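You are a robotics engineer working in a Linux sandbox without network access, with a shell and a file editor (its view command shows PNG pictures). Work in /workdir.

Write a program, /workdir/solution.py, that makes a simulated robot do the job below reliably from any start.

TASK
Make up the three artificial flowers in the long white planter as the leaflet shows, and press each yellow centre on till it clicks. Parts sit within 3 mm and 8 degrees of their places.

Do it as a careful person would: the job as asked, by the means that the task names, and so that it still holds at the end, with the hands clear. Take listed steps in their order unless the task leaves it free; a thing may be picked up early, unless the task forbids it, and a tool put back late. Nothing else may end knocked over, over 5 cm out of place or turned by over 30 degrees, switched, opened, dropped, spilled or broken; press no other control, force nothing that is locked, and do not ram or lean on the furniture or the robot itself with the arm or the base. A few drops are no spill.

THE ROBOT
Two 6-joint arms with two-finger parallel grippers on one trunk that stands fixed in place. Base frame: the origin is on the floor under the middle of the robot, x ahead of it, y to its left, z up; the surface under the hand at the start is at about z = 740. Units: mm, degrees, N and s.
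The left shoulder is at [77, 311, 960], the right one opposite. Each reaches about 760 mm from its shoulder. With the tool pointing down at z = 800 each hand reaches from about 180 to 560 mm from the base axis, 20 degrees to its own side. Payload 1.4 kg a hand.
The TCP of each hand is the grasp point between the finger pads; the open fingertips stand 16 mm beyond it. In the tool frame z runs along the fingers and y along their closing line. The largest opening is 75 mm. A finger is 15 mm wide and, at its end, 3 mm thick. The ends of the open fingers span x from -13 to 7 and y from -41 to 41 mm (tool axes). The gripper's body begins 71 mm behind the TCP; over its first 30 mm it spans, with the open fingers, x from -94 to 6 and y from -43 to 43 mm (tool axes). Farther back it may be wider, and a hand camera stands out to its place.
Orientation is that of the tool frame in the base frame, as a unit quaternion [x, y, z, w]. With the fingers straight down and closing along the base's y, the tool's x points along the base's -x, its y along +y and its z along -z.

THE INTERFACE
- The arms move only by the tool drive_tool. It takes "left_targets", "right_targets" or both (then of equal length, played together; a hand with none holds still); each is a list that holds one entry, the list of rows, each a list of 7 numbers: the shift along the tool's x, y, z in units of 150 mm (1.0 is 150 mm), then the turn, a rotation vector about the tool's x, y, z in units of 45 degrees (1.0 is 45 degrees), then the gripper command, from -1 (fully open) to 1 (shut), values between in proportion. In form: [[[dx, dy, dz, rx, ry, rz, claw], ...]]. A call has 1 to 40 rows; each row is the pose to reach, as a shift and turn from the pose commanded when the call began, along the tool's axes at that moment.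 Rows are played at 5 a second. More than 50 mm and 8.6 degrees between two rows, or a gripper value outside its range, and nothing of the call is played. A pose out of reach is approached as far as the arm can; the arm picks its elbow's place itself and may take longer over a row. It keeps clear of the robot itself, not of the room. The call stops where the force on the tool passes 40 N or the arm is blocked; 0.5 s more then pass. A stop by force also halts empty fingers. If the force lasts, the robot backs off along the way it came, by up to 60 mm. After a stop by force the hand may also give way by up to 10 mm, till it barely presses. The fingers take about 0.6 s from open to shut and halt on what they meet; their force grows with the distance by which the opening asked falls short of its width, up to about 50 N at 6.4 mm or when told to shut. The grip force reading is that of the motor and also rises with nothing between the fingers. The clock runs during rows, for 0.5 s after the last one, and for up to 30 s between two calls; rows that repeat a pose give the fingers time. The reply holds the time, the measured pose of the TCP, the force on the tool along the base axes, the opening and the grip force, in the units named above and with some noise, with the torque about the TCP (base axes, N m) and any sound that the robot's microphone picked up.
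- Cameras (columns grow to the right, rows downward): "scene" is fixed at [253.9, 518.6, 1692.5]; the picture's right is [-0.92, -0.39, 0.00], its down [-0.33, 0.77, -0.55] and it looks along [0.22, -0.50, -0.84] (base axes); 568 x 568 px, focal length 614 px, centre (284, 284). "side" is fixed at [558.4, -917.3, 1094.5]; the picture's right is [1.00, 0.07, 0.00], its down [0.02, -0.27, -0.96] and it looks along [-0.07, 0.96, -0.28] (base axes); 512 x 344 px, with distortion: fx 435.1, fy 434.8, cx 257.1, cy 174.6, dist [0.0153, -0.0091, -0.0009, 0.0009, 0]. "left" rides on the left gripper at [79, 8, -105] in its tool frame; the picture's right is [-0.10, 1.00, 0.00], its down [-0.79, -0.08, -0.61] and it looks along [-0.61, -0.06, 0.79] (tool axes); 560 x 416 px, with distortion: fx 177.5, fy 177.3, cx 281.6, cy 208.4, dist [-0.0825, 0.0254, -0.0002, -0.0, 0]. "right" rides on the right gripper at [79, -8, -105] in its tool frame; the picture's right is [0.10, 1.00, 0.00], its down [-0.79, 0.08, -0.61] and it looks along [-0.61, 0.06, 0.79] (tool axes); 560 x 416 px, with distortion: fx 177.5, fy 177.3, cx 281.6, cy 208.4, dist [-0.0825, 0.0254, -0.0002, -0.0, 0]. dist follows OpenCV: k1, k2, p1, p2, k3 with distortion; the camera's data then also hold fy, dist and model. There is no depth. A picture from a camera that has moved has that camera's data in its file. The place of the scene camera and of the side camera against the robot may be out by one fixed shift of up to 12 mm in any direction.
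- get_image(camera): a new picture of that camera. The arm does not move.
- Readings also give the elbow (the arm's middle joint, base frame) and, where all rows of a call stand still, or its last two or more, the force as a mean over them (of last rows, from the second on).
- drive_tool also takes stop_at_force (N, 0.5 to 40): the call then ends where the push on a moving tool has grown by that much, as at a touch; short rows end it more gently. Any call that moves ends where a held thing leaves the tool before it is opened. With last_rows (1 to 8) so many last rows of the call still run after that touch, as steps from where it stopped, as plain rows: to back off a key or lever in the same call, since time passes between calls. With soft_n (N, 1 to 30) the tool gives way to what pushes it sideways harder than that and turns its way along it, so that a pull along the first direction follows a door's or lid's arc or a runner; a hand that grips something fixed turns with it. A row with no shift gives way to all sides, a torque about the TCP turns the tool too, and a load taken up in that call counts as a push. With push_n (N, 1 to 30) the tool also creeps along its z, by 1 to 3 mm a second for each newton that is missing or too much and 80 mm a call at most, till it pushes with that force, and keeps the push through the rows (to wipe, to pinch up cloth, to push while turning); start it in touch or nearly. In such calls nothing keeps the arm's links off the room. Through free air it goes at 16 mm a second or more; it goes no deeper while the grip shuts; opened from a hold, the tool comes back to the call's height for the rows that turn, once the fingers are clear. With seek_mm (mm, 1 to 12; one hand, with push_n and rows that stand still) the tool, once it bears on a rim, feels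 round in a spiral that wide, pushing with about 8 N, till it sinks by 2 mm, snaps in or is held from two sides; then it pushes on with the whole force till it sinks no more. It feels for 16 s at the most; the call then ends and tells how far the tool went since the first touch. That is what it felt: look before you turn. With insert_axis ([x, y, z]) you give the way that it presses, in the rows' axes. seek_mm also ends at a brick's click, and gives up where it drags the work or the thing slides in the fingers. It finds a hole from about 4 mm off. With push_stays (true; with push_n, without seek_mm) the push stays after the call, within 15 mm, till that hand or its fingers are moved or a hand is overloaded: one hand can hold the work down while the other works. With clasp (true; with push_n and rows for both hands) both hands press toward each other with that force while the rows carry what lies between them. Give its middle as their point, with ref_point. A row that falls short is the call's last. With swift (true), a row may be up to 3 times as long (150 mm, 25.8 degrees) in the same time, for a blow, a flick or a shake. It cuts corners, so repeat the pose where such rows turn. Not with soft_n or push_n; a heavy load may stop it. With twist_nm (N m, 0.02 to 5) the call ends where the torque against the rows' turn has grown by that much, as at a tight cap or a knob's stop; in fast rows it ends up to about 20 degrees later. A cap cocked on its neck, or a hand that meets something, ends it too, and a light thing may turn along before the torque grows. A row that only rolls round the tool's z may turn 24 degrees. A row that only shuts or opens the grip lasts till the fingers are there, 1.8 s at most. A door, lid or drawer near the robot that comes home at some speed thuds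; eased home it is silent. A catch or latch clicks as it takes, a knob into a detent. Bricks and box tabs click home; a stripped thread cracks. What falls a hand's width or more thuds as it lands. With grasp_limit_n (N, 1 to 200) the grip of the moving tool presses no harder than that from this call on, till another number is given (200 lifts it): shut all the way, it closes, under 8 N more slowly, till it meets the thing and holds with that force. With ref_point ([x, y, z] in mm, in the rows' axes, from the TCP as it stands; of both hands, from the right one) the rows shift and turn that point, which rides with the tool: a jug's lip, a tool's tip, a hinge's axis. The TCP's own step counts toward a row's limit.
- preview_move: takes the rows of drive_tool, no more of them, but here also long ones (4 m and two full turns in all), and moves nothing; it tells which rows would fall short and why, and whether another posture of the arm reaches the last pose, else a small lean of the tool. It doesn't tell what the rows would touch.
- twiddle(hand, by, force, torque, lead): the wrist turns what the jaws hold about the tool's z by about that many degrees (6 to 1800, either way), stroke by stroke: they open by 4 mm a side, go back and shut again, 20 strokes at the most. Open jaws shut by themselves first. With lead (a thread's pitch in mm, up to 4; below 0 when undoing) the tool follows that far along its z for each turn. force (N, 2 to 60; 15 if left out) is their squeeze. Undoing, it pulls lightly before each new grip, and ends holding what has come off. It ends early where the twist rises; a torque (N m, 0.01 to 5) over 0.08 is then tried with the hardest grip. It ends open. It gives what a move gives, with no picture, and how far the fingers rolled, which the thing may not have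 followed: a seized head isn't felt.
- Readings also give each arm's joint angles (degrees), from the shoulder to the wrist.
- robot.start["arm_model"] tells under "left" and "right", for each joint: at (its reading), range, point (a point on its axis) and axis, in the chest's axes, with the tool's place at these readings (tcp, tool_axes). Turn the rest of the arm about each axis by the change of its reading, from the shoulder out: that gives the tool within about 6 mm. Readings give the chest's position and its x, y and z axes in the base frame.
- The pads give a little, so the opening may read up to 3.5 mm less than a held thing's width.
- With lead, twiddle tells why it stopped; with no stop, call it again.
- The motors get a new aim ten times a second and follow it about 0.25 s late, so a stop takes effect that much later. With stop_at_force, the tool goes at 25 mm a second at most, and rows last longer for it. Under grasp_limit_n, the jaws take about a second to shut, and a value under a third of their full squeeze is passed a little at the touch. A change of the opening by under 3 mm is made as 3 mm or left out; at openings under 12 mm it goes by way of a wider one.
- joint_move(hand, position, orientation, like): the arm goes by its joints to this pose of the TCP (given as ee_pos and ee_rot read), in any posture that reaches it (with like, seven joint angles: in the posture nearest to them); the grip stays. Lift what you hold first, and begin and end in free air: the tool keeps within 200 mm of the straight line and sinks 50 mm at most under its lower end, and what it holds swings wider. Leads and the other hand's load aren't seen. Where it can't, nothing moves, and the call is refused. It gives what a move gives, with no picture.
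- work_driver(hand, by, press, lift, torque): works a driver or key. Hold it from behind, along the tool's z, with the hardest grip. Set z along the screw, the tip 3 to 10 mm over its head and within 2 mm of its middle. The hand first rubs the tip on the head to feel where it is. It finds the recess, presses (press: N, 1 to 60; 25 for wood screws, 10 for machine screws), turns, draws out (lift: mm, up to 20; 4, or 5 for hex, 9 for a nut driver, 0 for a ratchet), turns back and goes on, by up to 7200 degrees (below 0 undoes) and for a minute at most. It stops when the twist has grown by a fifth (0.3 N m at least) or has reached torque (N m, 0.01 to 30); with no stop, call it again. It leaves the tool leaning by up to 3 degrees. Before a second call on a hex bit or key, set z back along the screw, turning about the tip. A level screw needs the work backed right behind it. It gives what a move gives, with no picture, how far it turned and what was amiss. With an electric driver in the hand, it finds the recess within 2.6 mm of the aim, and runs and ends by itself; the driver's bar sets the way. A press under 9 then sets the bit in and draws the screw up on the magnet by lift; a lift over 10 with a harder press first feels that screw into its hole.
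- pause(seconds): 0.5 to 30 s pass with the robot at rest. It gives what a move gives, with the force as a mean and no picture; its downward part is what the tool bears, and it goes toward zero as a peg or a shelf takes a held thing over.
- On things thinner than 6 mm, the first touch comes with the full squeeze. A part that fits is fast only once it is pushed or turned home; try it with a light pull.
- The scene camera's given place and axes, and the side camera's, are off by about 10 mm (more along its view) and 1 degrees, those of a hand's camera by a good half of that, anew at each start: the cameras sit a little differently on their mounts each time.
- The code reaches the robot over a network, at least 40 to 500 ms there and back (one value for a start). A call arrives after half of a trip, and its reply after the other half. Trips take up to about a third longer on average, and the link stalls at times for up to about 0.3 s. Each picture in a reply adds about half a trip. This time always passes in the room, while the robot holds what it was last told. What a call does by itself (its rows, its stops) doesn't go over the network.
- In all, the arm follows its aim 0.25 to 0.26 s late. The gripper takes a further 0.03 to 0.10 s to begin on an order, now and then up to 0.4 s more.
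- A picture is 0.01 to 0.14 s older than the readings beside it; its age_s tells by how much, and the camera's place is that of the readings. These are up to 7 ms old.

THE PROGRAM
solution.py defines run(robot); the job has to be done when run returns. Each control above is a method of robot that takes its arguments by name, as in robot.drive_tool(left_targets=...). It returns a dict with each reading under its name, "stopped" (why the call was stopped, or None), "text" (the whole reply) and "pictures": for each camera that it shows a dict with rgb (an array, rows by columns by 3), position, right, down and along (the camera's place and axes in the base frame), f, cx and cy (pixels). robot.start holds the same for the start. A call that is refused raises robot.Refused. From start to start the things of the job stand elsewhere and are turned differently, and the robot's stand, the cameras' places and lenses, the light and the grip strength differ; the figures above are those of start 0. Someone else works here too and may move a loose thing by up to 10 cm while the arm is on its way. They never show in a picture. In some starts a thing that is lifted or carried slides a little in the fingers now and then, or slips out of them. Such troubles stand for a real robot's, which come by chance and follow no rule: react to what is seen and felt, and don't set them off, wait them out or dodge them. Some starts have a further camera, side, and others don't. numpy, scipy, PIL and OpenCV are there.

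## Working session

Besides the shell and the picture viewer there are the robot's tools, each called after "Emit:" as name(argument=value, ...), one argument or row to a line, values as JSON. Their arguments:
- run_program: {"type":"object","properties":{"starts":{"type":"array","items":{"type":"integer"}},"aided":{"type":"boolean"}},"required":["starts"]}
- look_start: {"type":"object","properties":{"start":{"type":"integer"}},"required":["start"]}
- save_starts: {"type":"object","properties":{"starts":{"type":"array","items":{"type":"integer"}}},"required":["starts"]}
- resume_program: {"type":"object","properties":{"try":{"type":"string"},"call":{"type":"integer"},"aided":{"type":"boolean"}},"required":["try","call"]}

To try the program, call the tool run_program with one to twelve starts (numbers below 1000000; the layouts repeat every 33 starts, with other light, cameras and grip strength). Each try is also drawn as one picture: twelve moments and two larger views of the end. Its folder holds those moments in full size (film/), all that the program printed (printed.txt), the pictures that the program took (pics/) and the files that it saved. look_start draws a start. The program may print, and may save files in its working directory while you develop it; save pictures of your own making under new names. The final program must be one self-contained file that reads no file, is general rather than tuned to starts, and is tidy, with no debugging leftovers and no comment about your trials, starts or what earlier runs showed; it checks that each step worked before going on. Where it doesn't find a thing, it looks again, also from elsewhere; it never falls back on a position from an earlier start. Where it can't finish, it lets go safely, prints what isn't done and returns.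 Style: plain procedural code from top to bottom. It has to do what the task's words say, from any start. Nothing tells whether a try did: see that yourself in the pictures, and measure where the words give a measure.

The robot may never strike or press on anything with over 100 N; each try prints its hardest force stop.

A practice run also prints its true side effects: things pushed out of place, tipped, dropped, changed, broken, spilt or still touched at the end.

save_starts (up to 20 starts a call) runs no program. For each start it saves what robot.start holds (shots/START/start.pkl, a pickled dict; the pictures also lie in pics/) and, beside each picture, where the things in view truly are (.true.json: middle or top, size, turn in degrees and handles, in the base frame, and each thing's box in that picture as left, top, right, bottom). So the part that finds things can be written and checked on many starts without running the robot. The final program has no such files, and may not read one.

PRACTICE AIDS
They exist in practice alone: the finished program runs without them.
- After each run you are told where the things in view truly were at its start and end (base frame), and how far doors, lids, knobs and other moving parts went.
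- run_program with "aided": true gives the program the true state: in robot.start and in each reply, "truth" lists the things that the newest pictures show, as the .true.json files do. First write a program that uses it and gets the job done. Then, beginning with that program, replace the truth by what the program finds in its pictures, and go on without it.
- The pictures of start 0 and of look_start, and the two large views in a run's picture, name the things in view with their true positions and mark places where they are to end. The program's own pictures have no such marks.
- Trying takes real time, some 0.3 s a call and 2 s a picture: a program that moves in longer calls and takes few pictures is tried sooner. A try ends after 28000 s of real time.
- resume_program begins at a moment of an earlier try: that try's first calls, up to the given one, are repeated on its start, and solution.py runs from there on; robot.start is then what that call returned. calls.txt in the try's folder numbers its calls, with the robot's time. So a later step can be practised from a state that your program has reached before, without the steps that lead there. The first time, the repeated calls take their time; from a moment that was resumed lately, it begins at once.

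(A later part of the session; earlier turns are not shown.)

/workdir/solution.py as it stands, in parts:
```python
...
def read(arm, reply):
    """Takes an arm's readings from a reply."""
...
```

Emit:
run_program(
  starts=[1088,1090,1091,1093,1094,1095,1096,1098,1099,1101,1102,1120],
)

```text
start 1088: the program ran to its end; ended at 1141 s after 728 calls; force stops 0; side effects: none; picture: runs/079_start1088/film.png
truly, at the start (base frame, mm): flower planter middle [552.0, -55.0, 770.0], turned -94.0 degrees; flower stem middle [630.0, 372.0, 819.0], turned 80.0 degrees; leaf collar middle [561.0, 384.0, 772.0], turned -10.0 degrees; large petal ring middle [585.0, -309.0, 756.0], turned 90.0 degrees; small petal ring middle [500.0, -380.0, 757.0], turned 90.0 degrees; flower stem middle [618.0, 303.0, 819.0], turned 80.0 degrees; leaf collar middle [549.0, 315.0, 772.0], turned -10.0 degrees; large petal ring middle [585.0, -379.0, 756.0], turned 90.0 degrees; small petal ring middle [500.0, -240.0, 757.0], turned 90.0 degrees; flower stem middle [606.0, 234.0, 819.0], turned 80.0 degrees; leaf collar middle [537.0, 246.0, 772.0], turned -10.0 degrees; large petal ring middle [585.0, -239.0, 756.0], turned 90.0 degrees; small petal ring middle [500.0, -310.0, 757.0], turned 90.0 degrees; flower centre middle [494.0, 395.0, 770.0], turned 80.0 degrees; flower centre middle [482.0, 326.0, 770.0], turned 80.0 degrees; flower centre middle [470.0, 257.0, 770.0], turned 80.0 degrees
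truly, at the end (base frame, mm): flower planter middle [552.0, -55.0, 770.0], turned -94.0 degrees; flower stem middle [557.0, 15.0, 829.0], turned 47.0 degrees; leaf collar middle [557.0, 15.0, 839.0], turned -4.0 degrees; large petal ring middle [557.0, 15.0, 887.0], turned 112.0 degrees; small petal ring middle [547.0, -124.0, 897.0], turned 143.0 degrees; flower stem middle [552.0, -55.0, 849.0], turned 43.0 degrees; leaf collar middle [552.0, -54.0, 859.0], turned -57.0 degrees; large petal ring middle [552.0, -53.0, 907.0], turned 112.0 degrees; small petal ring middle [552.0, -54.0, 917.0], turned 87.0 degrees; flower stem middle [547.0, -124.0, 829.0], turned 45.0 degrees; leaf collar middle [547.0, -124.0, 839.0], turned -6.0 degrees; large petal ring middle [547.0, -123.0, 887.0], turned 111.0 degrees; small petal ring middle [557.0, 15.0, 897.0], turned 145.0 degrees; flower centre middle [557.0, 15.0, 906.0], turned 60.0 degrees; flower centre middle [552.0, -54.0, 926.0], turned 54.0 degrees; flower centre middle [547.0, -124.0, 906.0], turned 49.0 degrees
The three flowers are made up, and each centre has clicked.

start 1090: the program ran to its end; ended at 1008 s after 723 calls; force stops 0; side effects: none; picture: runs/079_start1090/film.png
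truly, at the start (base frame, mm): flower planter middle [546.0, -64.0, 770.0], turned -92.0 degrees; flower stem middle [611.0, 405.0, 819.0], turned 99.0 degrees; leaf collar middle [541.0, 394.0, 772.0], turned 9.0 degrees; large petal ring middle [585.0, -323.0, 756.0], turned 87.0 degrees; small petal ring middle [495.0, -389.0, 757.0], turned 87.0 degrees; flower stem middle [621.0, 335.0, 819.0], turned 99.0 degrees; leaf collar middle [552.0, 324.0, 772.0], turned 9.0 degrees; large petal ring middle [580.0, -393.0, 756.0], turned 87.0 degrees; small petal ring middle [504.0, -249.0, 757.0], turned 87.0 degrees; flower stem middle [632.0, 266.0, 819.0], turned 99.0 degrees; leaf collar middle [563.0, 255.0, 772.0], turned 9.0 degrees; large petal ring middle [589.0, -253.0, 756.0], turned 87.0 degrees; small petal ring middle [500.0, -319.0, 757.0], turned 87.0 degrees; flower centre middle [474.0, 383.0, 770.0], turned 99.0 degrees; flower centre middle [485.0, 314.0, 770.0], turned 99.0 degrees; flower centre middle [496.0, 245.0, 770.0], turned 99.0 degrees
truly, at the end (base frame, mm): flower planter middle [547.0, -65.0, 770.0], turned -91.0 degrees; flower stem middle [548.0, 5.0, 829.0], turned 58.0 degrees; leaf collar middle [548.0, 5.0, 839.0], turned -1.0 degrees; large petal ring middle [548.0, 6.0, 887.0], turned 114.0 degrees; small petal ring middle [545.0, -135.0, 897.0], turned 147.0 degrees; flower stem middle [547.0, -64.0, 849.0], turned 59.0 degrees; leaf collar middle [547.0, -65.0, 859.0], turned -56.0 degrees; large petal ring middle [546.0, -64.0, 907.0], turned 114.0 degrees; small petal ring middle [546.0, -65.0, 917.0], turned 88.0 degrees; flower stem middle [545.0, -135.0, 829.0], turned 59.0 degrees; leaf collar middle [544.0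, -134.0, 839.0], turned -1.0 degrees; large petal ring middle [544.0, -134.0, 887.0], turned 115.0 degrees; small petal ring middle [548.0, 5.0, 897.0], turned 88.0 degrees; flower centre middle [548.0, 5.0, 906.0], turned 59.0 degrees; flower centre middle [547.0, -64.0, 926.0], turned 54.0 degrees; flower centre middle [545.0, -135.0, 906.0], turned 50.0 degrees
The three flowers are made up, and each centre has clicked.

start 1091: the program ran to its end; ended at 888 s after 677 calls; force stops 0; side effects: none; picture: runs/079_start1091/film.png
truly, at the start (base frame, mm): flower planter middle [533.0, -48.0, 770.0], turned -100.0 degrees; flower stem middle [608.0, 381.0, 819.0], turned 113.0 degrees; leaf collar middle [543.0, 354.0, 772.0], turned 23.0 degrees; large petal ring middle [549.0, -321.0, 756.0], turned 96.0 degrees; small petal ring middle [472.0, -400.0, 757.0], turned 96.0 degrees; flower stem middle [635.0, 317.0, 819.0], turned 113.0 degrees; leaf collar middle [570.0, 289.0, 772.0], turned 23.0 degrees; large petal ring middle [556.0, -391.0, 756.0], turned 96.0 degrees; small petal ring middle [458.0, -261.0, 757.0], turned 96.0 degrees; flower stem middle [662.0, 252.0, 819.0], turned 113.0 degrees; leaf collar middle [598.0, 225.0, 772.0], turned 23.0 degrees; large petal ring middle [542.0, -252.0, 756.0], turned 96.0 degrees; small petal ring middle [465.0, -330.0, 757.0], turned 96.0 degrees; flower centre middle [480.0, 328.0, 770.0], turned 113.0 degrees; flower centre middle [508.0, 263.0, 770.0], turned 113.0 degrees; flower centre middle [535.0, 199.0, 770.0], turned 113.0 degrees
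truly, at the end (base frame, mm): flower planter middle [533.0, -48.0, 770.0], turned -100.0 degrees; flower stem middle [545.0, 21.0, 829.0], turned 71.0 degrees; leaf collar middle [545.0, 21.0, 839.0], turned -11.0 degrees; large petal ring middle [545.0, 22.0, 887.0], turned 105.0 degrees; small petal ring middle [521.0, -116.0, 897.0], turned 140.0 degrees; flower stem middle [533.0, -48.0, 849.0], turned 73.0 degrees; leaf collar middle [533.0, -47.0, 859.0], turned -65.0 degrees; large petal ring middle [532.0, -47.0, 907.0], turned 157.0 degrees; small petal ring middle [533.0, -48.0, 917.0], turned 140.0 degrees; flower stem middle [521.0, -116.0, 829.0], turned 79.0 degrees; leaf collar middle [522.0, -117.0, 839.0], turned -10.0 degrees; large petal ring middle [521.0, -116.0, 887.0], turned 106.0 degrees; small petal ring middle [545.0, 21.0, 897.0], turned 139.0 degrees; flower centre middle [545.0, 21.0, 906.0], turned 59.0 degrees; flower centre middle [533.0, -47.0, 926.0], turned 53.0 degrees; flower centre middle [521.0, -116.0, 906.0], turned 48.0 degrees
The three flowers are made up, and each centre has clicked.

start 1093: the program ran to its end; ended at 947 s after 700 calls; force stops 0; side effects: none; picture: runs/079_start1093/film.png
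truly, at the start (base frame, mm): flower planter middle [531.0, -31.0, 770.0], turned -93.0 degrees; flower stem middle [611.0, 378.0, 819.0], turned 94.0 degrees; leaf collar middle [541.0, 373.0, 772.0], turned 4.0 degrees; large petal ring middle [585.0, -309.0, 756.0], turned 90.0 degrees; small petal ring middle [500.0, -380.0, 757.0], turned 90.0 degrees; flower stem middle [616.0, 308.0, 819.0], turned 94.0 degrees; leaf collar middle [546.0, 303.0, 772.0], turned 4.0 degrees; large petal ring middle [585.0, -379.0, 756.0], turned 90.0 degrees; small petal ring middle [500.0, -240.0, 757.0], turned 90.0 degrees; flower stem middle [621.0, 238.0, 819.0], turned 94.0 degrees; leaf collar middle [551.0, 233.0, 772.0], turned 4.0 degrees; large petal ring middle [585.0, -239.0, 756.0], turned 90.0 degrees; small petal ring middle [500.0, -310.0, 757.0], turned 90.0 degrees; flower centre middle [473.0, 368.0, 770.0], turned 94.0 degrees; flower centre middle [478.0, 299.0, 770.0], turned 94.0 degrees; flower centre middle [483.0, 229.0, 770.0], turned 94.0 degrees
truly, at the end (base frame, mm): flower planter middle [531.0, -31.0, 770.0], turned -93.0 degrees; flower stem middle [535.0, 39.0, 829.0], turned 54.0 degrees; leaf collar middle [534.0, 39.0, 839.0], turned -3.0 degrees; large petal ring middle [534.0, 40.0, 887.0], turned 113.0 degrees; small petal ring middle [527.0, -101.0, 897.0], turned 146.0 degrees; flower stem middle [531.0, -31.0, 849.0], turned 58.0 degrees; leaf collar middle [531.0, -31.0, 859.0], turned -58.0 degrees; large petal ring middle [530.0, -31.0, 907.0], turned 112.0 degrees; small petal ring middle [530.0, -31.0, 917.0], turned 87.0 degrees; flower stem middle [527.0, -101.0, 829.0], turned 59.0 degrees; leaf collar middle [527.0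, -101.0, 839.0], turned -3.0 degrees; large petal ring middle [526.0, -100.0, 887.0], turned 113.0 degrees; small petal ring middle [534.0, 39.0, 897.0], turned 146.0 degrees; flower centre middle [535.0, 39.0, 906.0], turned 61.0 degrees; flower centre middle [531.0, -31.0, 926.0], turned 55.0 degrees; flower centre middle [527.0, -101.0, 906.0], turned 48.0 degrees
The three flowers are made up, and each centre has clicked.

start 1094: the program ran to its end; ended at 936 s after 708 calls; force stops 0; side effects: none; picture: runs/079_start1094/film.png
truly, at the start (base frame, mm): flower planter middle [537.0, -59.0, 770.0], turned -81.0 degrees; flower stem middle [624.0, 357.0, 819.0], turned 97.0 degrees; leaf collar middle [555.0, 348.0, 772.0], turned 7.0 degrees; large petal ring middle [585.0, -309.0, 756.0], turned 90.0 degrees; small petal ring middle [500.0, -380.0, 757.0], turned 90.0 degrees; flower stem middle [633.0, 288.0, 819.0], turned 97.0 degrees; leaf collar middle [564.0, 278.0, 772.0], turned 7.0 degrees; large petal ring middle [585.0, -379.0, 756.0], turned 90.0 degrees; small petal ring middle [500.0, -240.0, 757.0], turned 90.0 degrees; flower stem middle [642.0, 218.0, 819.0], turned 97.0 degrees; leaf collar middle [573.0, 209.0, 772.0], turned 7.0 degrees; large petal ring middle [585.0, -239.0, 756.0], turned 90.0 degrees; small petal ring middle [500.0, -310.0, 757.0], turned 90.0 degrees; flower centre middle [487.0, 339.0, 770.0], turned 97.0 degrees; flower centre middle [496.0, 270.0, 770.0], turned 97.0 degrees; flower centre middle [505.0, 200.0, 770.0], turned 97.0 degrees
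truly, at the end (base frame, mm): flower planter middle [537.0, -59.0, 770.0], turned -81.0 degrees; flower stem middle [527.0, 10.0, 829.0], turned 63.0 degrees; leaf collar middle [526.0, 10.0, 839.0], turned 10.0 degrees; large petal ring middle [526.0, 10.0, 887.0], turned 125.0 degrees; small petal ring middle [547.0, -128.0, 897.0], turned 159.0 degrees; flower stem middle [537.0, -59.0, 849.0], turned 63.0 degrees; leaf collar middle [537.0, -59.0, 859.0], turned -46.0 degrees; large petal ring middle [536.0, -58.0, 907.0], turned 125.0 degrees; small petal ring middle [537.0, -59.0, 917.0], turned 99.0 degrees; flower stem middle [548.0, -128.0, 829.0], turned 65.0 degrees; leaf collar middle [548.0, -127.0, 839.0], turned 10.0 degrees; large petal ring middle [547.0, -127.0, 887.0], turned 124.0 degrees; small petal ring middle [526.0, 10.0, 897.0], turned 158.0 degrees; flower centre middle [527.0, 10.0, 906.0], turned 58.0 degrees; flower centre middle [537.0, -59.0, 926.0], turned 55.0 degrees; flower centre middle [548.0, -128.0, 906.0], turned 50.0 degrees
The three flowers are made up, and each centre has clicked.

start 1095: the program ran to its end; ended at 939 s after 667 calls; force stops 0; side effects: none; picture: runs/079_start1095/film.png
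truly, at the start (base frame, mm): flower planter middle [545.0, -34.0, 770.0], turned -88.0 degrees; flower stem middle [617.0, 395.0, 819.0], turned 94.0 degrees; leaf collar middle [547.0, 390.0, 772.0], turned 4.0 degrees; large petal ring middle [585.0, -309.0, 756.0], turned 90.0 degrees; small petal ring middle [500.0, -380.0, 757.0], turned 90.0 degrees; flower stem middle [622.0, 325.0, 819.0], turned 94.0 degrees; leaf collar middle [552.0, 320.0, 772.0], turned 4.0 degrees; large petal ring middle [585.0, -379.0, 756.0], turned 90.0 degrees; small petal ring middle [500.0, -240.0, 757.0], turned 90.0 degrees; flower stem middle [627.0, 255.0, 819.0], turned 94.0 degrees; leaf collar middle [557.0, 251.0, 772.0], turned 4.0 degrees; large petal ring middle [585.0, -239.0, 756.0], turned 90.0 degrees; small petal ring middle [500.0, -310.0, 757.0], turned 90.0 degrees; flower centre middle [480.0, 386.0, 770.0], turned 94.0 degrees; flower centre middle [484.0, 316.0, 770.0], turned 94.0 degrees; flower centre middle [489.0, 246.0, 770.0], turned 94.0 degrees
truly, at the end (base frame, mm): flower planter middle [545.0, -34.0, 770.0], turned -88.0 degrees; flower stem middle [543.0, 36.0, 829.0], turned 55.0 degrees; leaf collar middle [542.0, 36.0, 839.0], turned 2.0 degrees; large petal ring middle [542.0, 36.0, 887.0], turned 117.0 degrees; small petal ring middle [547.0, -104.0, 897.0], turned 151.0 degrees; flower stem middle [544.0, -34.0, 849.0], turned 58.0 degrees; leaf collar middle [544.0, -34.0, 859.0], turned -53.0 degrees; large petal ring middle [543.0, -33.0, 907.0], turned 117.0 degrees; small petal ring middle [544.0, -34.0, 917.0], turned 91.0 degrees; flower stem middle [546.0, -104.0, 829.0], turned 65.0 degrees; leaf collar middle [546.0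, -104.0, 839.0], turned 1.0 degrees; large petal ring middle [546.0, -103.0, 887.0], turned 118.0 degrees; small petal ring middle [542.0, 35.0, 897.0], turned 150.0 degrees; flower centre middle [543.0, 36.0, 906.0], turned 61.0 degrees; flower centre middle [544.0, -34.0, 926.0], turned 55.0 degrees; flower centre middle [546.0, -104.0, 906.0], turned 52.0 degrees
The three flowers are made up, and each centre has clicked.

start 1096: the program ran to its end; ended at 932 s after 716 calls; force stops 0; side effects: none; picture: runs/079_start1096/film.png
truly, at the start (base frame, mm): flower planter middle [515.0, -70.0, 770.0], turned -90.0 degrees; flower stem middle [636.0, 357.0, 819.0], turned 100.0 degrees; leaf collar middle [568.0, 345.0, 772.0], turned 10.0 degrees; large petal ring middle [576.0, -323.0, 756.0], turned 92.0 degrees; small petal ring middle [494.0, -397.0, 757.0], turned 92.0 degrees; flower stem middle [648.0, 288.0, 819.0], turned 100.0 degrees; leaf collar middle [580.0, 276.0, 772.0], turned 10.0 degrees; large petal ring middle [579.0, -393.0, 756.0], turned 92.0 degrees; small petal ring middle [489.0, -257.0, 757.0], turned 92.0 degrees; flower stem middle [660.0, 219.0, 819.0], turned 100.0 degrees; leaf collar middle [592.0, 207.0, 772.0], turned 10.0 degrees; large petal ring middle [574.0, -253.0, 756.0], turned 92.0 degrees; small petal ring middle [491.0, -327.0, 757.0], turned 92.0 degrees; flower centre middle [501.0, 333.0, 770.0], turned 100.0 degrees; flower centre middle [512.0, 264.0, 770.0], turned 100.0 degrees; flower centre middle [524.0, 195.0, 770.0], turned 100.0 degrees
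truly, at the end (base frame, mm): flower planter middle [515.0, -70.0, 770.0], turned -90.0 degrees; flower stem middle [515.0, 0.0, 829.0], turned 63.0 degrees; leaf collar middle [514.0, 0.0, 839.0], turned -1.0 degrees; large petal ring middle [514.0, 0.0, 887.0], turned 115.0 degrees; small petal ring middle [515.0, -140.0, 897.0], turned 149.0 degrees; flower stem middle [516.0, -70.0, 849.0], turned 63.0 degrees; leaf collar middle [516.0, -70.0, 859.0], turned -56.0 degrees; large petal ring middle [515.0, -69.0, 907.0], turned 116.0 degrees; small petal ring middle [516.0, -70.0, 917.0], turned 89.0 degrees; flower stem middle [515.0, -140.0, 829.0], turned 60.0 degrees; leaf collar middle [515.0, -139.0, 839.0], turned 0.0 degrees; large petal ring middle [515.0, -139.0, 887.0], turned 115.0 degrees; small petal ring middle [514.0, 0.0, 897.0], turned 149.0 degrees; flower centre middle [515.0, 0.0, 906.0], turned 55.0 degrees; flower centre middle [516.0, -70.0, 926.0], turned 51.0 degrees; flower centre middle [515.0, -140.0, 906.0], turned 47.0 degrees
The three flowers are made up, and each centre has clicked.

start 1098: the program ran to its end; ended at 1022 s after 687 calls; force stops 0; side effects: none; picture: runs/079_start1098/film.png
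truly, at the start (base frame, mm): flower planter middle [520.0, -57.0, 770.0], turned -92.0 degrees; flower stem middle [623.0, 348.0, 819.0], turned 79.0 degrees; leaf collar middle [555.0, 361.0, 772.0], turned -11.0 degrees; large petal ring middle [576.0, -317.0, 756.0], turned 92.0 degrees; small petal ring middle [494.0, -391.0, 757.0], turned 92.0 degrees; flower stem middle [610.0, 279.0, 819.0], turned 79.0 degrees; leaf collar middle [541.0, 292.0, 772.0], turned -11.0 degrees; large petal ring middle [579.0, -387.0, 756.0], turned 92.0 degrees; small petal ring middle [488.0, -252.0, 757.0], turned 92.0 degrees; flower stem middle [597.0, 210.0, 819.0], turned 79.0 degrees; leaf collar middle [528.0, 223.0, 772.0], turned -11.0 degrees; large petal ring middle [573.0, -247.0, 756.0], turned 92.0 degrees; small petal ring middle [491.0, -322.0, 757.0], turned 92.0 degrees; flower centre middle [488.0, 374.0, 770.0], turned 79.0 degrees; flower centre middle [475.0, 305.0, 770.0], turned 79.0 degrees; flower centre middle [462.0, 236.0, 770.0], turned 79.0 degrees
truly, at the end (base frame, mm): flower planter middle [520.0, -57.0, 770.0], turned -92.0 degrees; flower stem middle [522.0, 13.0, 829.0], turned 43.0 degrees; leaf collar middle [522.0, 12.0, 839.0], turned -2.0 degrees; large petal ring middle [521.0, 13.0, 887.0], turned 113.0 degrees; small petal ring middle [517.0, -127.0, 897.0], turned 147.0 degrees; flower stem middle [519.0, -57.0, 849.0], turned 44.0 degrees; leaf collar middle [519.0, -57.0, 859.0], turned -56.0 degrees; large petal ring middle [519.0, -56.0, 907.0], turned 113.0 degrees; small petal ring middle [519.0, -57.0, 917.0], turned 88.0 degrees; flower stem middle [517.0, -127.0, 829.0], turned 51.0 degrees; leaf collar middle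 [517.0, -127.0, 839.0], turned -2.0 degrees; large petal ring middle [517.0, -126.0, 887.0], turned 114.0 degrees; small petal ring middle [522.0, 13.0, 897.0], turned 145.0 degrees; flower centre middle [522.0, 13.0, 906.0], turned 59.0 degrees; flower centre middle [519.0, -57.0, 926.0], turned 55.0 degrees; flower centre middle [517.0, -127.0, 906.0], turned 49.0 degrees
The three flowers are made up, and each centre has clicked.

start 1099: the program ran to its end; ended at 1169 s after 685 calls; force stops 0; side effects: none; picture: runs/079_start1099/film.png
truly, at the start (base frame, mm): flower planter middle [531.0, -56.0, 770.0], turned -97.0 degrees; flower stem middle [619.0, 396.0, 819.0], turned 91.0 degrees; leaf collar middle [549.0, 394.0, 772.0], turned 1.0 degrees; large petal ring middle [572.0, -322.0, 756.0], turned 93.0 degrees; small petal ring middle [491.0, -397.0, 757.0], turned 93.0 degrees; flower stem middle [621.0, 326.0, 819.0], turned 91.0 degrees; leaf collar middle [551.0, 324.0, 772.0], turned 1.0 degrees; large petal ring middle [576.0, -392.0, 756.0], turned 93.0 degrees; small petal ring middle [484.0, -257.0, 757.0], turned 93.0 degrees; flower stem middle [623.0, 256.0, 819.0], turned 91.0 degrees; leaf collar middle [553.0, 254.0, 772.0], turned 1.0 degrees; large petal ring middle [568.0, -252.0, 756.0], turned 93.0 degrees; small petal ring middle [487.0, -327.0, 757.0], turned 93.0 degrees; flower centre middle [481.0, 393.0, 770.0], turned 91.0 degrees; flower centre middle [483.0, 323.0, 770.0], turned 91.0 degrees; flower centre middle [485.0, 253.0, 770.0], turned 91.0 degrees
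truly, at the end (base frame, mm): flower planter middle [531.0, -56.0, 770.0], turned -97.0 degrees; flower stem middle [541.0, 14.0, 829.0], turned 51.0 degrees; leaf collar middle [541.0, 14.0, 839.0], turned -7.0 degrees; large petal ring middle [540.0, 14.0, 887.0], turned 109.0 degrees; small petal ring middle [522.0, -125.0, 897.0], turned 143.0 degrees; flower stem middle [531.0, -56.0, 849.0], turned 52.0 degrees; leaf collar middle [531.0, -56.0, 859.0], turned -62.0 degrees; large petal ring middle [530.0, -55.0, 907.0], turned 108.0 degrees; small petal ring middle [531.0, -56.0, 917.0], turned 83.0 degrees; flower stem middle [523.0, -125.0, 829.0], turned 54.0 degrees; leaf collar middle [523.0, -125.0, 839.0], turned -6.0 degrees; large petal ring middle [522.0, -124.0, 887.0], turned 109.0 degrees; small petal ring middle [541.0, 14.0, 897.0], turned 142.0 degrees; flower centre middle [540.0, 14.0, 906.0], turned 60.0 degrees; flower centre middle [531.0, -56.0, 926.0], turned 53.0 degrees; flower centre middle [523.0, -125.0, 906.0], turned 49.0 degrees
The three flowers are made up, and each centre has clicked.

start 1101: the program ran to its end; ended at 913 s after 701 calls; force stops 0; side effects: none; picture: runs/079_start1101/film.png
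truly, at the start (base frame, mm): flower planter middle [536.0, -59.0, 770.0], turned -84.0 degrees; flower stem middle [622.0, 322.0, 819.0], turned 68.0 degrees; leaf collar middle [557.0, 349.0, 772.0], turned -22.0 degrees; large petal ring middle [585.0, -309.0, 756.0], turned 90.0 degrees; small petal ring middle [500.0, -380.0, 757.0], turned 90.0 degrees; flower stem middle [595.0, 258.0, 819.0], turned 68.0 degrees; leaf collar middle [531.0, 284.0, 772.0], turned -22.0 degrees; large petal ring middle [585.0, -379.0, 756.0], turned 90.0 degrees; small petal ring middle [500.0, -240.0, 757.0], turned 90.0 degrees; flower stem middle [569.0, 193.0, 819.0], turned 68.0 degrees; leaf collar middle [504.0, 219.0, 772.0], turned -22.0 degrees; large petal ring middle [585.0, -239.0, 756.0], turned 90.0 degrees; small petal ring middle [500.0, -310.0, 757.0], turned 90.0 degrees; flower centre middle [494.0, 375.0, 770.0], turned 68.0 degrees; flower centre middle [468.0, 310.0, 770.0], turned 68.0 degrees; flower centre middle [441.0, 245.0, 770.0], turned 68.0 degrees
truly, at the end (base frame, mm): flower planter middle [536.0, -59.0, 770.0], turned -84.0 degrees; flower stem middle [528.0, 10.0, 829.0], turned 37.0 degrees; leaf collar middle [528.0, 10.0, 839.0], turned 7.0 degrees; large petal ring middle [527.0, 11.0, 887.0], turned 122.0 degrees; small petal ring middle [543.0, -129.0, 897.0], turned 156.0 degrees; flower stem middle [535.0, -59.0, 849.0], turned 36.0 degrees; leaf collar middle [536.0, -59.0, 859.0], turned -50.0 degrees; large petal ring middle [535.0, -59.0, 907.0], turned 122.0 degrees; small petal ring middle [535.0, -59.0, 917.0], turned 96.0 degrees; flower stem middle [543.0, -129.0, 829.0], turned 32.0 degrees; leaf collar middle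 [543.0, -128.0, 839.0], turned 8.0 degrees; large petal ring middle [542.0, -128.0, 887.0], turned 122.0 degrees; small petal ring middle [527.0, 10.0, 897.0], turned 156.0 degrees; flower centre middle [528.0, 10.0, 906.0], turned 59.0 degrees; flower centre middle [535.0, -59.0, 926.0], turned 54.0 degrees; flower centre middle [543.0, -129.0, 906.0], turned 50.0 degrees
The three flowers are made up, and each centre has clicked.

start 1102: the program ran to its end; ended at 1012 s after 707 calls; force stops 0; side effects: none; picture: runs/079_start1102/film.png
truly, at the start (base frame, mm): flower planter middle [521.0, -64.0, 770.0], turned -89.0 degrees; flower stem middle [619.0, 340.0, 819.0], turned 94.0 degrees; leaf collar middle [550.0, 334.0, 772.0], turned 4.0 degrees; large petal ring middle [585.0, -309.0, 756.0], turned 90.0 degrees; small petal ring middle [500.0, -380.0, 757.0], turned 90.0 degrees; flower stem middle [625.0, 270.0, 819.0], turned 94.0 degrees; leaf collar middle [555.0, 265.0, 772.0], turned 4.0 degrees; large petal ring middle [585.0, -379.0, 756.0], turned 90.0 degrees; small petal ring middle [500.0, -240.0, 757.0], turned 90.0 degrees; flower stem middle [630.0, 200.0, 819.0], turned 94.0 degrees; leaf collar middle [560.0, 195.0, 772.0], turned 4.0 degrees; large petal ring middle [585.0, -239.0, 756.0], turned 90.0 degrees; small petal ring middle [500.0, -310.0, 757.0], turned 90.0 degrees; flower centre middle [482.0, 329.0, 770.0], turned 94.0 degrees; flower centre middle [487.0, 260.0, 770.0], turned 94.0 degrees; flower centre middle [493.0, 190.0, 770.0], turned 94.0 degrees
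truly, at the end (base frame, mm): flower planter middle [522.0, -65.0, 770.0], turned -89.0 degrees; flower stem middle [521.0, 4.0, 829.0], turned 55.0 degrees; leaf collar middle [521.0, 5.0, 839.0], turned 2.0 degrees; large petal ring middle [520.0, 5.0, 887.0], turned 117.0 degrees; small petal ring middle [524.0, -135.0, 897.0], turned 151.0 degrees; flower stem middle [522.0, -65.0, 849.0], turned 60.0 degrees; leaf collar middle [521.0, -65.0, 859.0], turned -54.0 degrees; large petal ring middle [521.0, -64.0, 907.0], turned 116.0 degrees; small petal ring middle [522.0, -65.0, 917.0], turned 91.0 degrees; flower stem middle [524.0, -135.0, 829.0], turned 61.0 degrees; leaf collar middle [524.0, -135.0, 839.0], turned 3.0 degrees; large petal ring middle [523.0, -134.0, 887.0], turned 117.0 degrees; small petal ring middle [521.0, 4.0, 897.0], turned 150.0 degrees; flower centre middle [521.0, 4.0, 906.0], turned 57.0 degrees; flower centre middle [522.0, -65.0, 926.0], turned 53.0 degrees; flower centre middle [524.0, -135.0, 906.0], turned 43.0 degrees
The three flowers are made up, and each centre has clicked.

start 1120: the program ran to its end; ended at 907 s after 701 calls; force stops 0; side effects: none; picture: runs/079_start1120/film.png
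truly, at the start (base frame, mm): flower planter middle [555.0, -40.0, 770.0], turned -110.0 degrees; flower stem middle [620.0, 396.0, 819.0], turned 97.0 degrees; leaf collar middle [551.0, 387.0, 772.0], turned 7.0 degrees; large petal ring middle [562.0, -325.0, 756.0], turned 96.0 degrees; small petal ring middle [485.0, -404.0, 757.0], turned 96.0 degrees; flower stem middle [629.0, 326.0, 819.0], turned 97.0 degrees; leaf collar middle [559.0, 318.0, 772.0], turned 7.0 degrees; large petal ring middle [569.0, -394.0, 756.0], turned 96.0 degrees; small petal ring middle [470.0, -265.0, 757.0], turned 96.0 degrees; flower stem middle [637.0, 257.0, 819.0], turned 97.0 degrees; leaf collar middle [568.0, 248.0, 772.0], turned 7.0 degrees; large petal ring middle [554.0, -255.0, 756.0], turned 96.0 degrees; small petal ring middle [477.0, -335.0, 757.0], turned 96.0 degrees; flower centre middle [483.0, 379.0, 770.0], turned 97.0 degrees; flower centre middle [492.0, 310.0, 770.0], turned 97.0 degrees; flower centre middle [500.0, 240.0, 770.0], turned 97.0 degrees
truly, at the end (base frame, mm): flower planter middle [555.0, -40.0, 770.0], turned -110.0 degrees; flower stem middle [580.0, 25.0, 829.0], turned 56.0 degrees; leaf collar middle [579.0, 25.0, 839.0], turned -21.0 degrees; large petal ring middle [579.0, 26.0, 887.0], turned 95.0 degrees; small petal ring middle [530.0, -106.0, 897.0], turned 129.0 degrees; flower stem middle [555.0, -40.0, 849.0], turned 61.0 degrees; leaf collar middle [555.0, -41.0, 859.0], turned -75.0 degrees; large petal ring middle [554.0, -40.0, 907.0], turned 146.0 degrees; small petal ring middle [554.0, -40.0, 917.0], turned 129.0 degrees; flower stem middle [531.0, -106.0, 829.0], turned 60.0 degrees; leaf collar middle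 [530.0, -106.0, 839.0], turned -20.0 degrees; large petal ring middle [531.0, -105.0, 887.0], turned 96.0 degrees; small petal ring middle [580.0, 25.0, 897.0], turned 128.0 degrees; flower centre middle [580.0, 25.0, 906.0], turned 62.0 degrees; flower centre middle [555.0, -40.0, 926.0], turned 56.0 degrees; flower centre middle [531.0, -106.0, 906.0], turned 51.0 degrees
The three flowers are made up, and each centre has clicked.
```

```bash
cd /workdir && cmp solution.py tmp/final_079.py && echo same && python -c "import ast;ast.parse(open('solution.py').read());print('ok')" && wc -l solution.py && grep -n -E "open\(|np\.load|imwrite|pickle|truth|\.save\(" solution.py; ls runs | tail -3; ls runs/079* | head -30; sed -n 1,60p tmp/judge.py
```

```text
same
ok
1426 solution.py
079_start1101
079_start1102
079_start1120
runs/079_start1088:
calls.txt
film
film.png
pics
printed.txt
solution.py

runs/079_start1090:
calls.txt
film
film.png
pics
printed.txt
solution.py

runs/079_start1091:
calls.txt
film
film.png
pics
printed.txt
solution.py

runs/079_start1093:
calls.txt
film
film.png
pics
printed.txt
import sys,re,numpy as np
# lines: start | planter x y yaw | then 15 parts x y z yaw in the reported order
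order="st co la sm st co la sm st co la sm ce ce ce".split()
Z=dict(st=829,co=839,la=887,sm=897,ce=906)
for line in sys.stdin:
    v=[float(x) for x in line.replace('|',' ').split()]
    if not v: continue
    s,(px,py,y),parts=int(v[0]),v[1:4],np.array(v[4:]).reshape(15,4)
    u=np.array([np.cos(np.radians(y)),np.sin(np.radians(y))]); holes=[np.array([px,py])+70*(1-k)*u for k in range(3)]
    wd=wa=0; seen=set()
    for n,(x,yy,z,t) in zip(order,parts):
        k=int(np.argmin([np.hypot(x-h[0],yy-h[1]) for h in holes])); seen.add((n,k))
        d=np.linalg.norm([x-holes[k][0],yy-holes[k][1],z-Z[n]-20*(k==1)]); wd=max(wd,d)
        w=lambda a,p:(a+p/2)%p-p/2
        a={'co':w(t-y-(35 if k==1 else 90),180),'la':w(t-y,360/7),'sm':w(t-y,60)}.get(n,0); wa=max(wa,abs(a))
    print(s,len(seen),'worst mm %.1f deg %.1f'%(wd,wa))
```

```bash
cd /workdir && for d in runs/079_*; do echo "== $d: $(cmp -s $d/solution.py solution.py && echo same-program) | $(tail -n 2 $d/printed.txt | tr '\n' ' ' | cut -c1-200)"; done; grep -n "#" solution.py | grep -i -E "start [0-9]|trial|run [0-9]|earlier|debug|todo" ; grep -n "print(" solution.py
```

```text
== runs/079_start1088: same-program | The three flowers are made up, and each centre has clicked. 
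== runs/079_start1090: same-program | The three flowers are made up, and each centre has clicked. 
== runs/079_start1091: same-program | The three flowers are made up, and each centre has clicked. 
== runs/079_start1093: same-program | The three flowers are made up, and each centre has clicked. 
== runs/079_start1094: same-program | The three flowers are made up, and each centre has clicked. 
== runs/079_start1095: same-program | The three flowers are made up, and each centre has clicked. 
== runs/079_start1096: same-program | The three flowers are made up, and each centre has clicked. 
== runs/079_start1098: same-program | The three flowers are made up, and each centre has clicked. 
== runs/079_start1099: same-program | The three flowers are made up, and each centre has clicked. 
== runs/079_start1101: same-program | The three flowers are made up, and each centre has clicked. 
== runs/079_start1102: same-program | The three flowers are made up, and each centre has clicked. 
== runs/079_start1120: same-program | The three flowers are made up, and each centre has clicked. 
1417:        print("The three flowers are made up, and each centre has clicked.")
1419:        print(f"Stopped: {reason}.")
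1420:        print("Not done:", ", ".join(f"{('right', 'middle', 'left')[k]} {part['name']}" for *_, part, k in steps))
1426:            print(f"The {arm['hand']} hand can't be taken clear: {reason}.")
```

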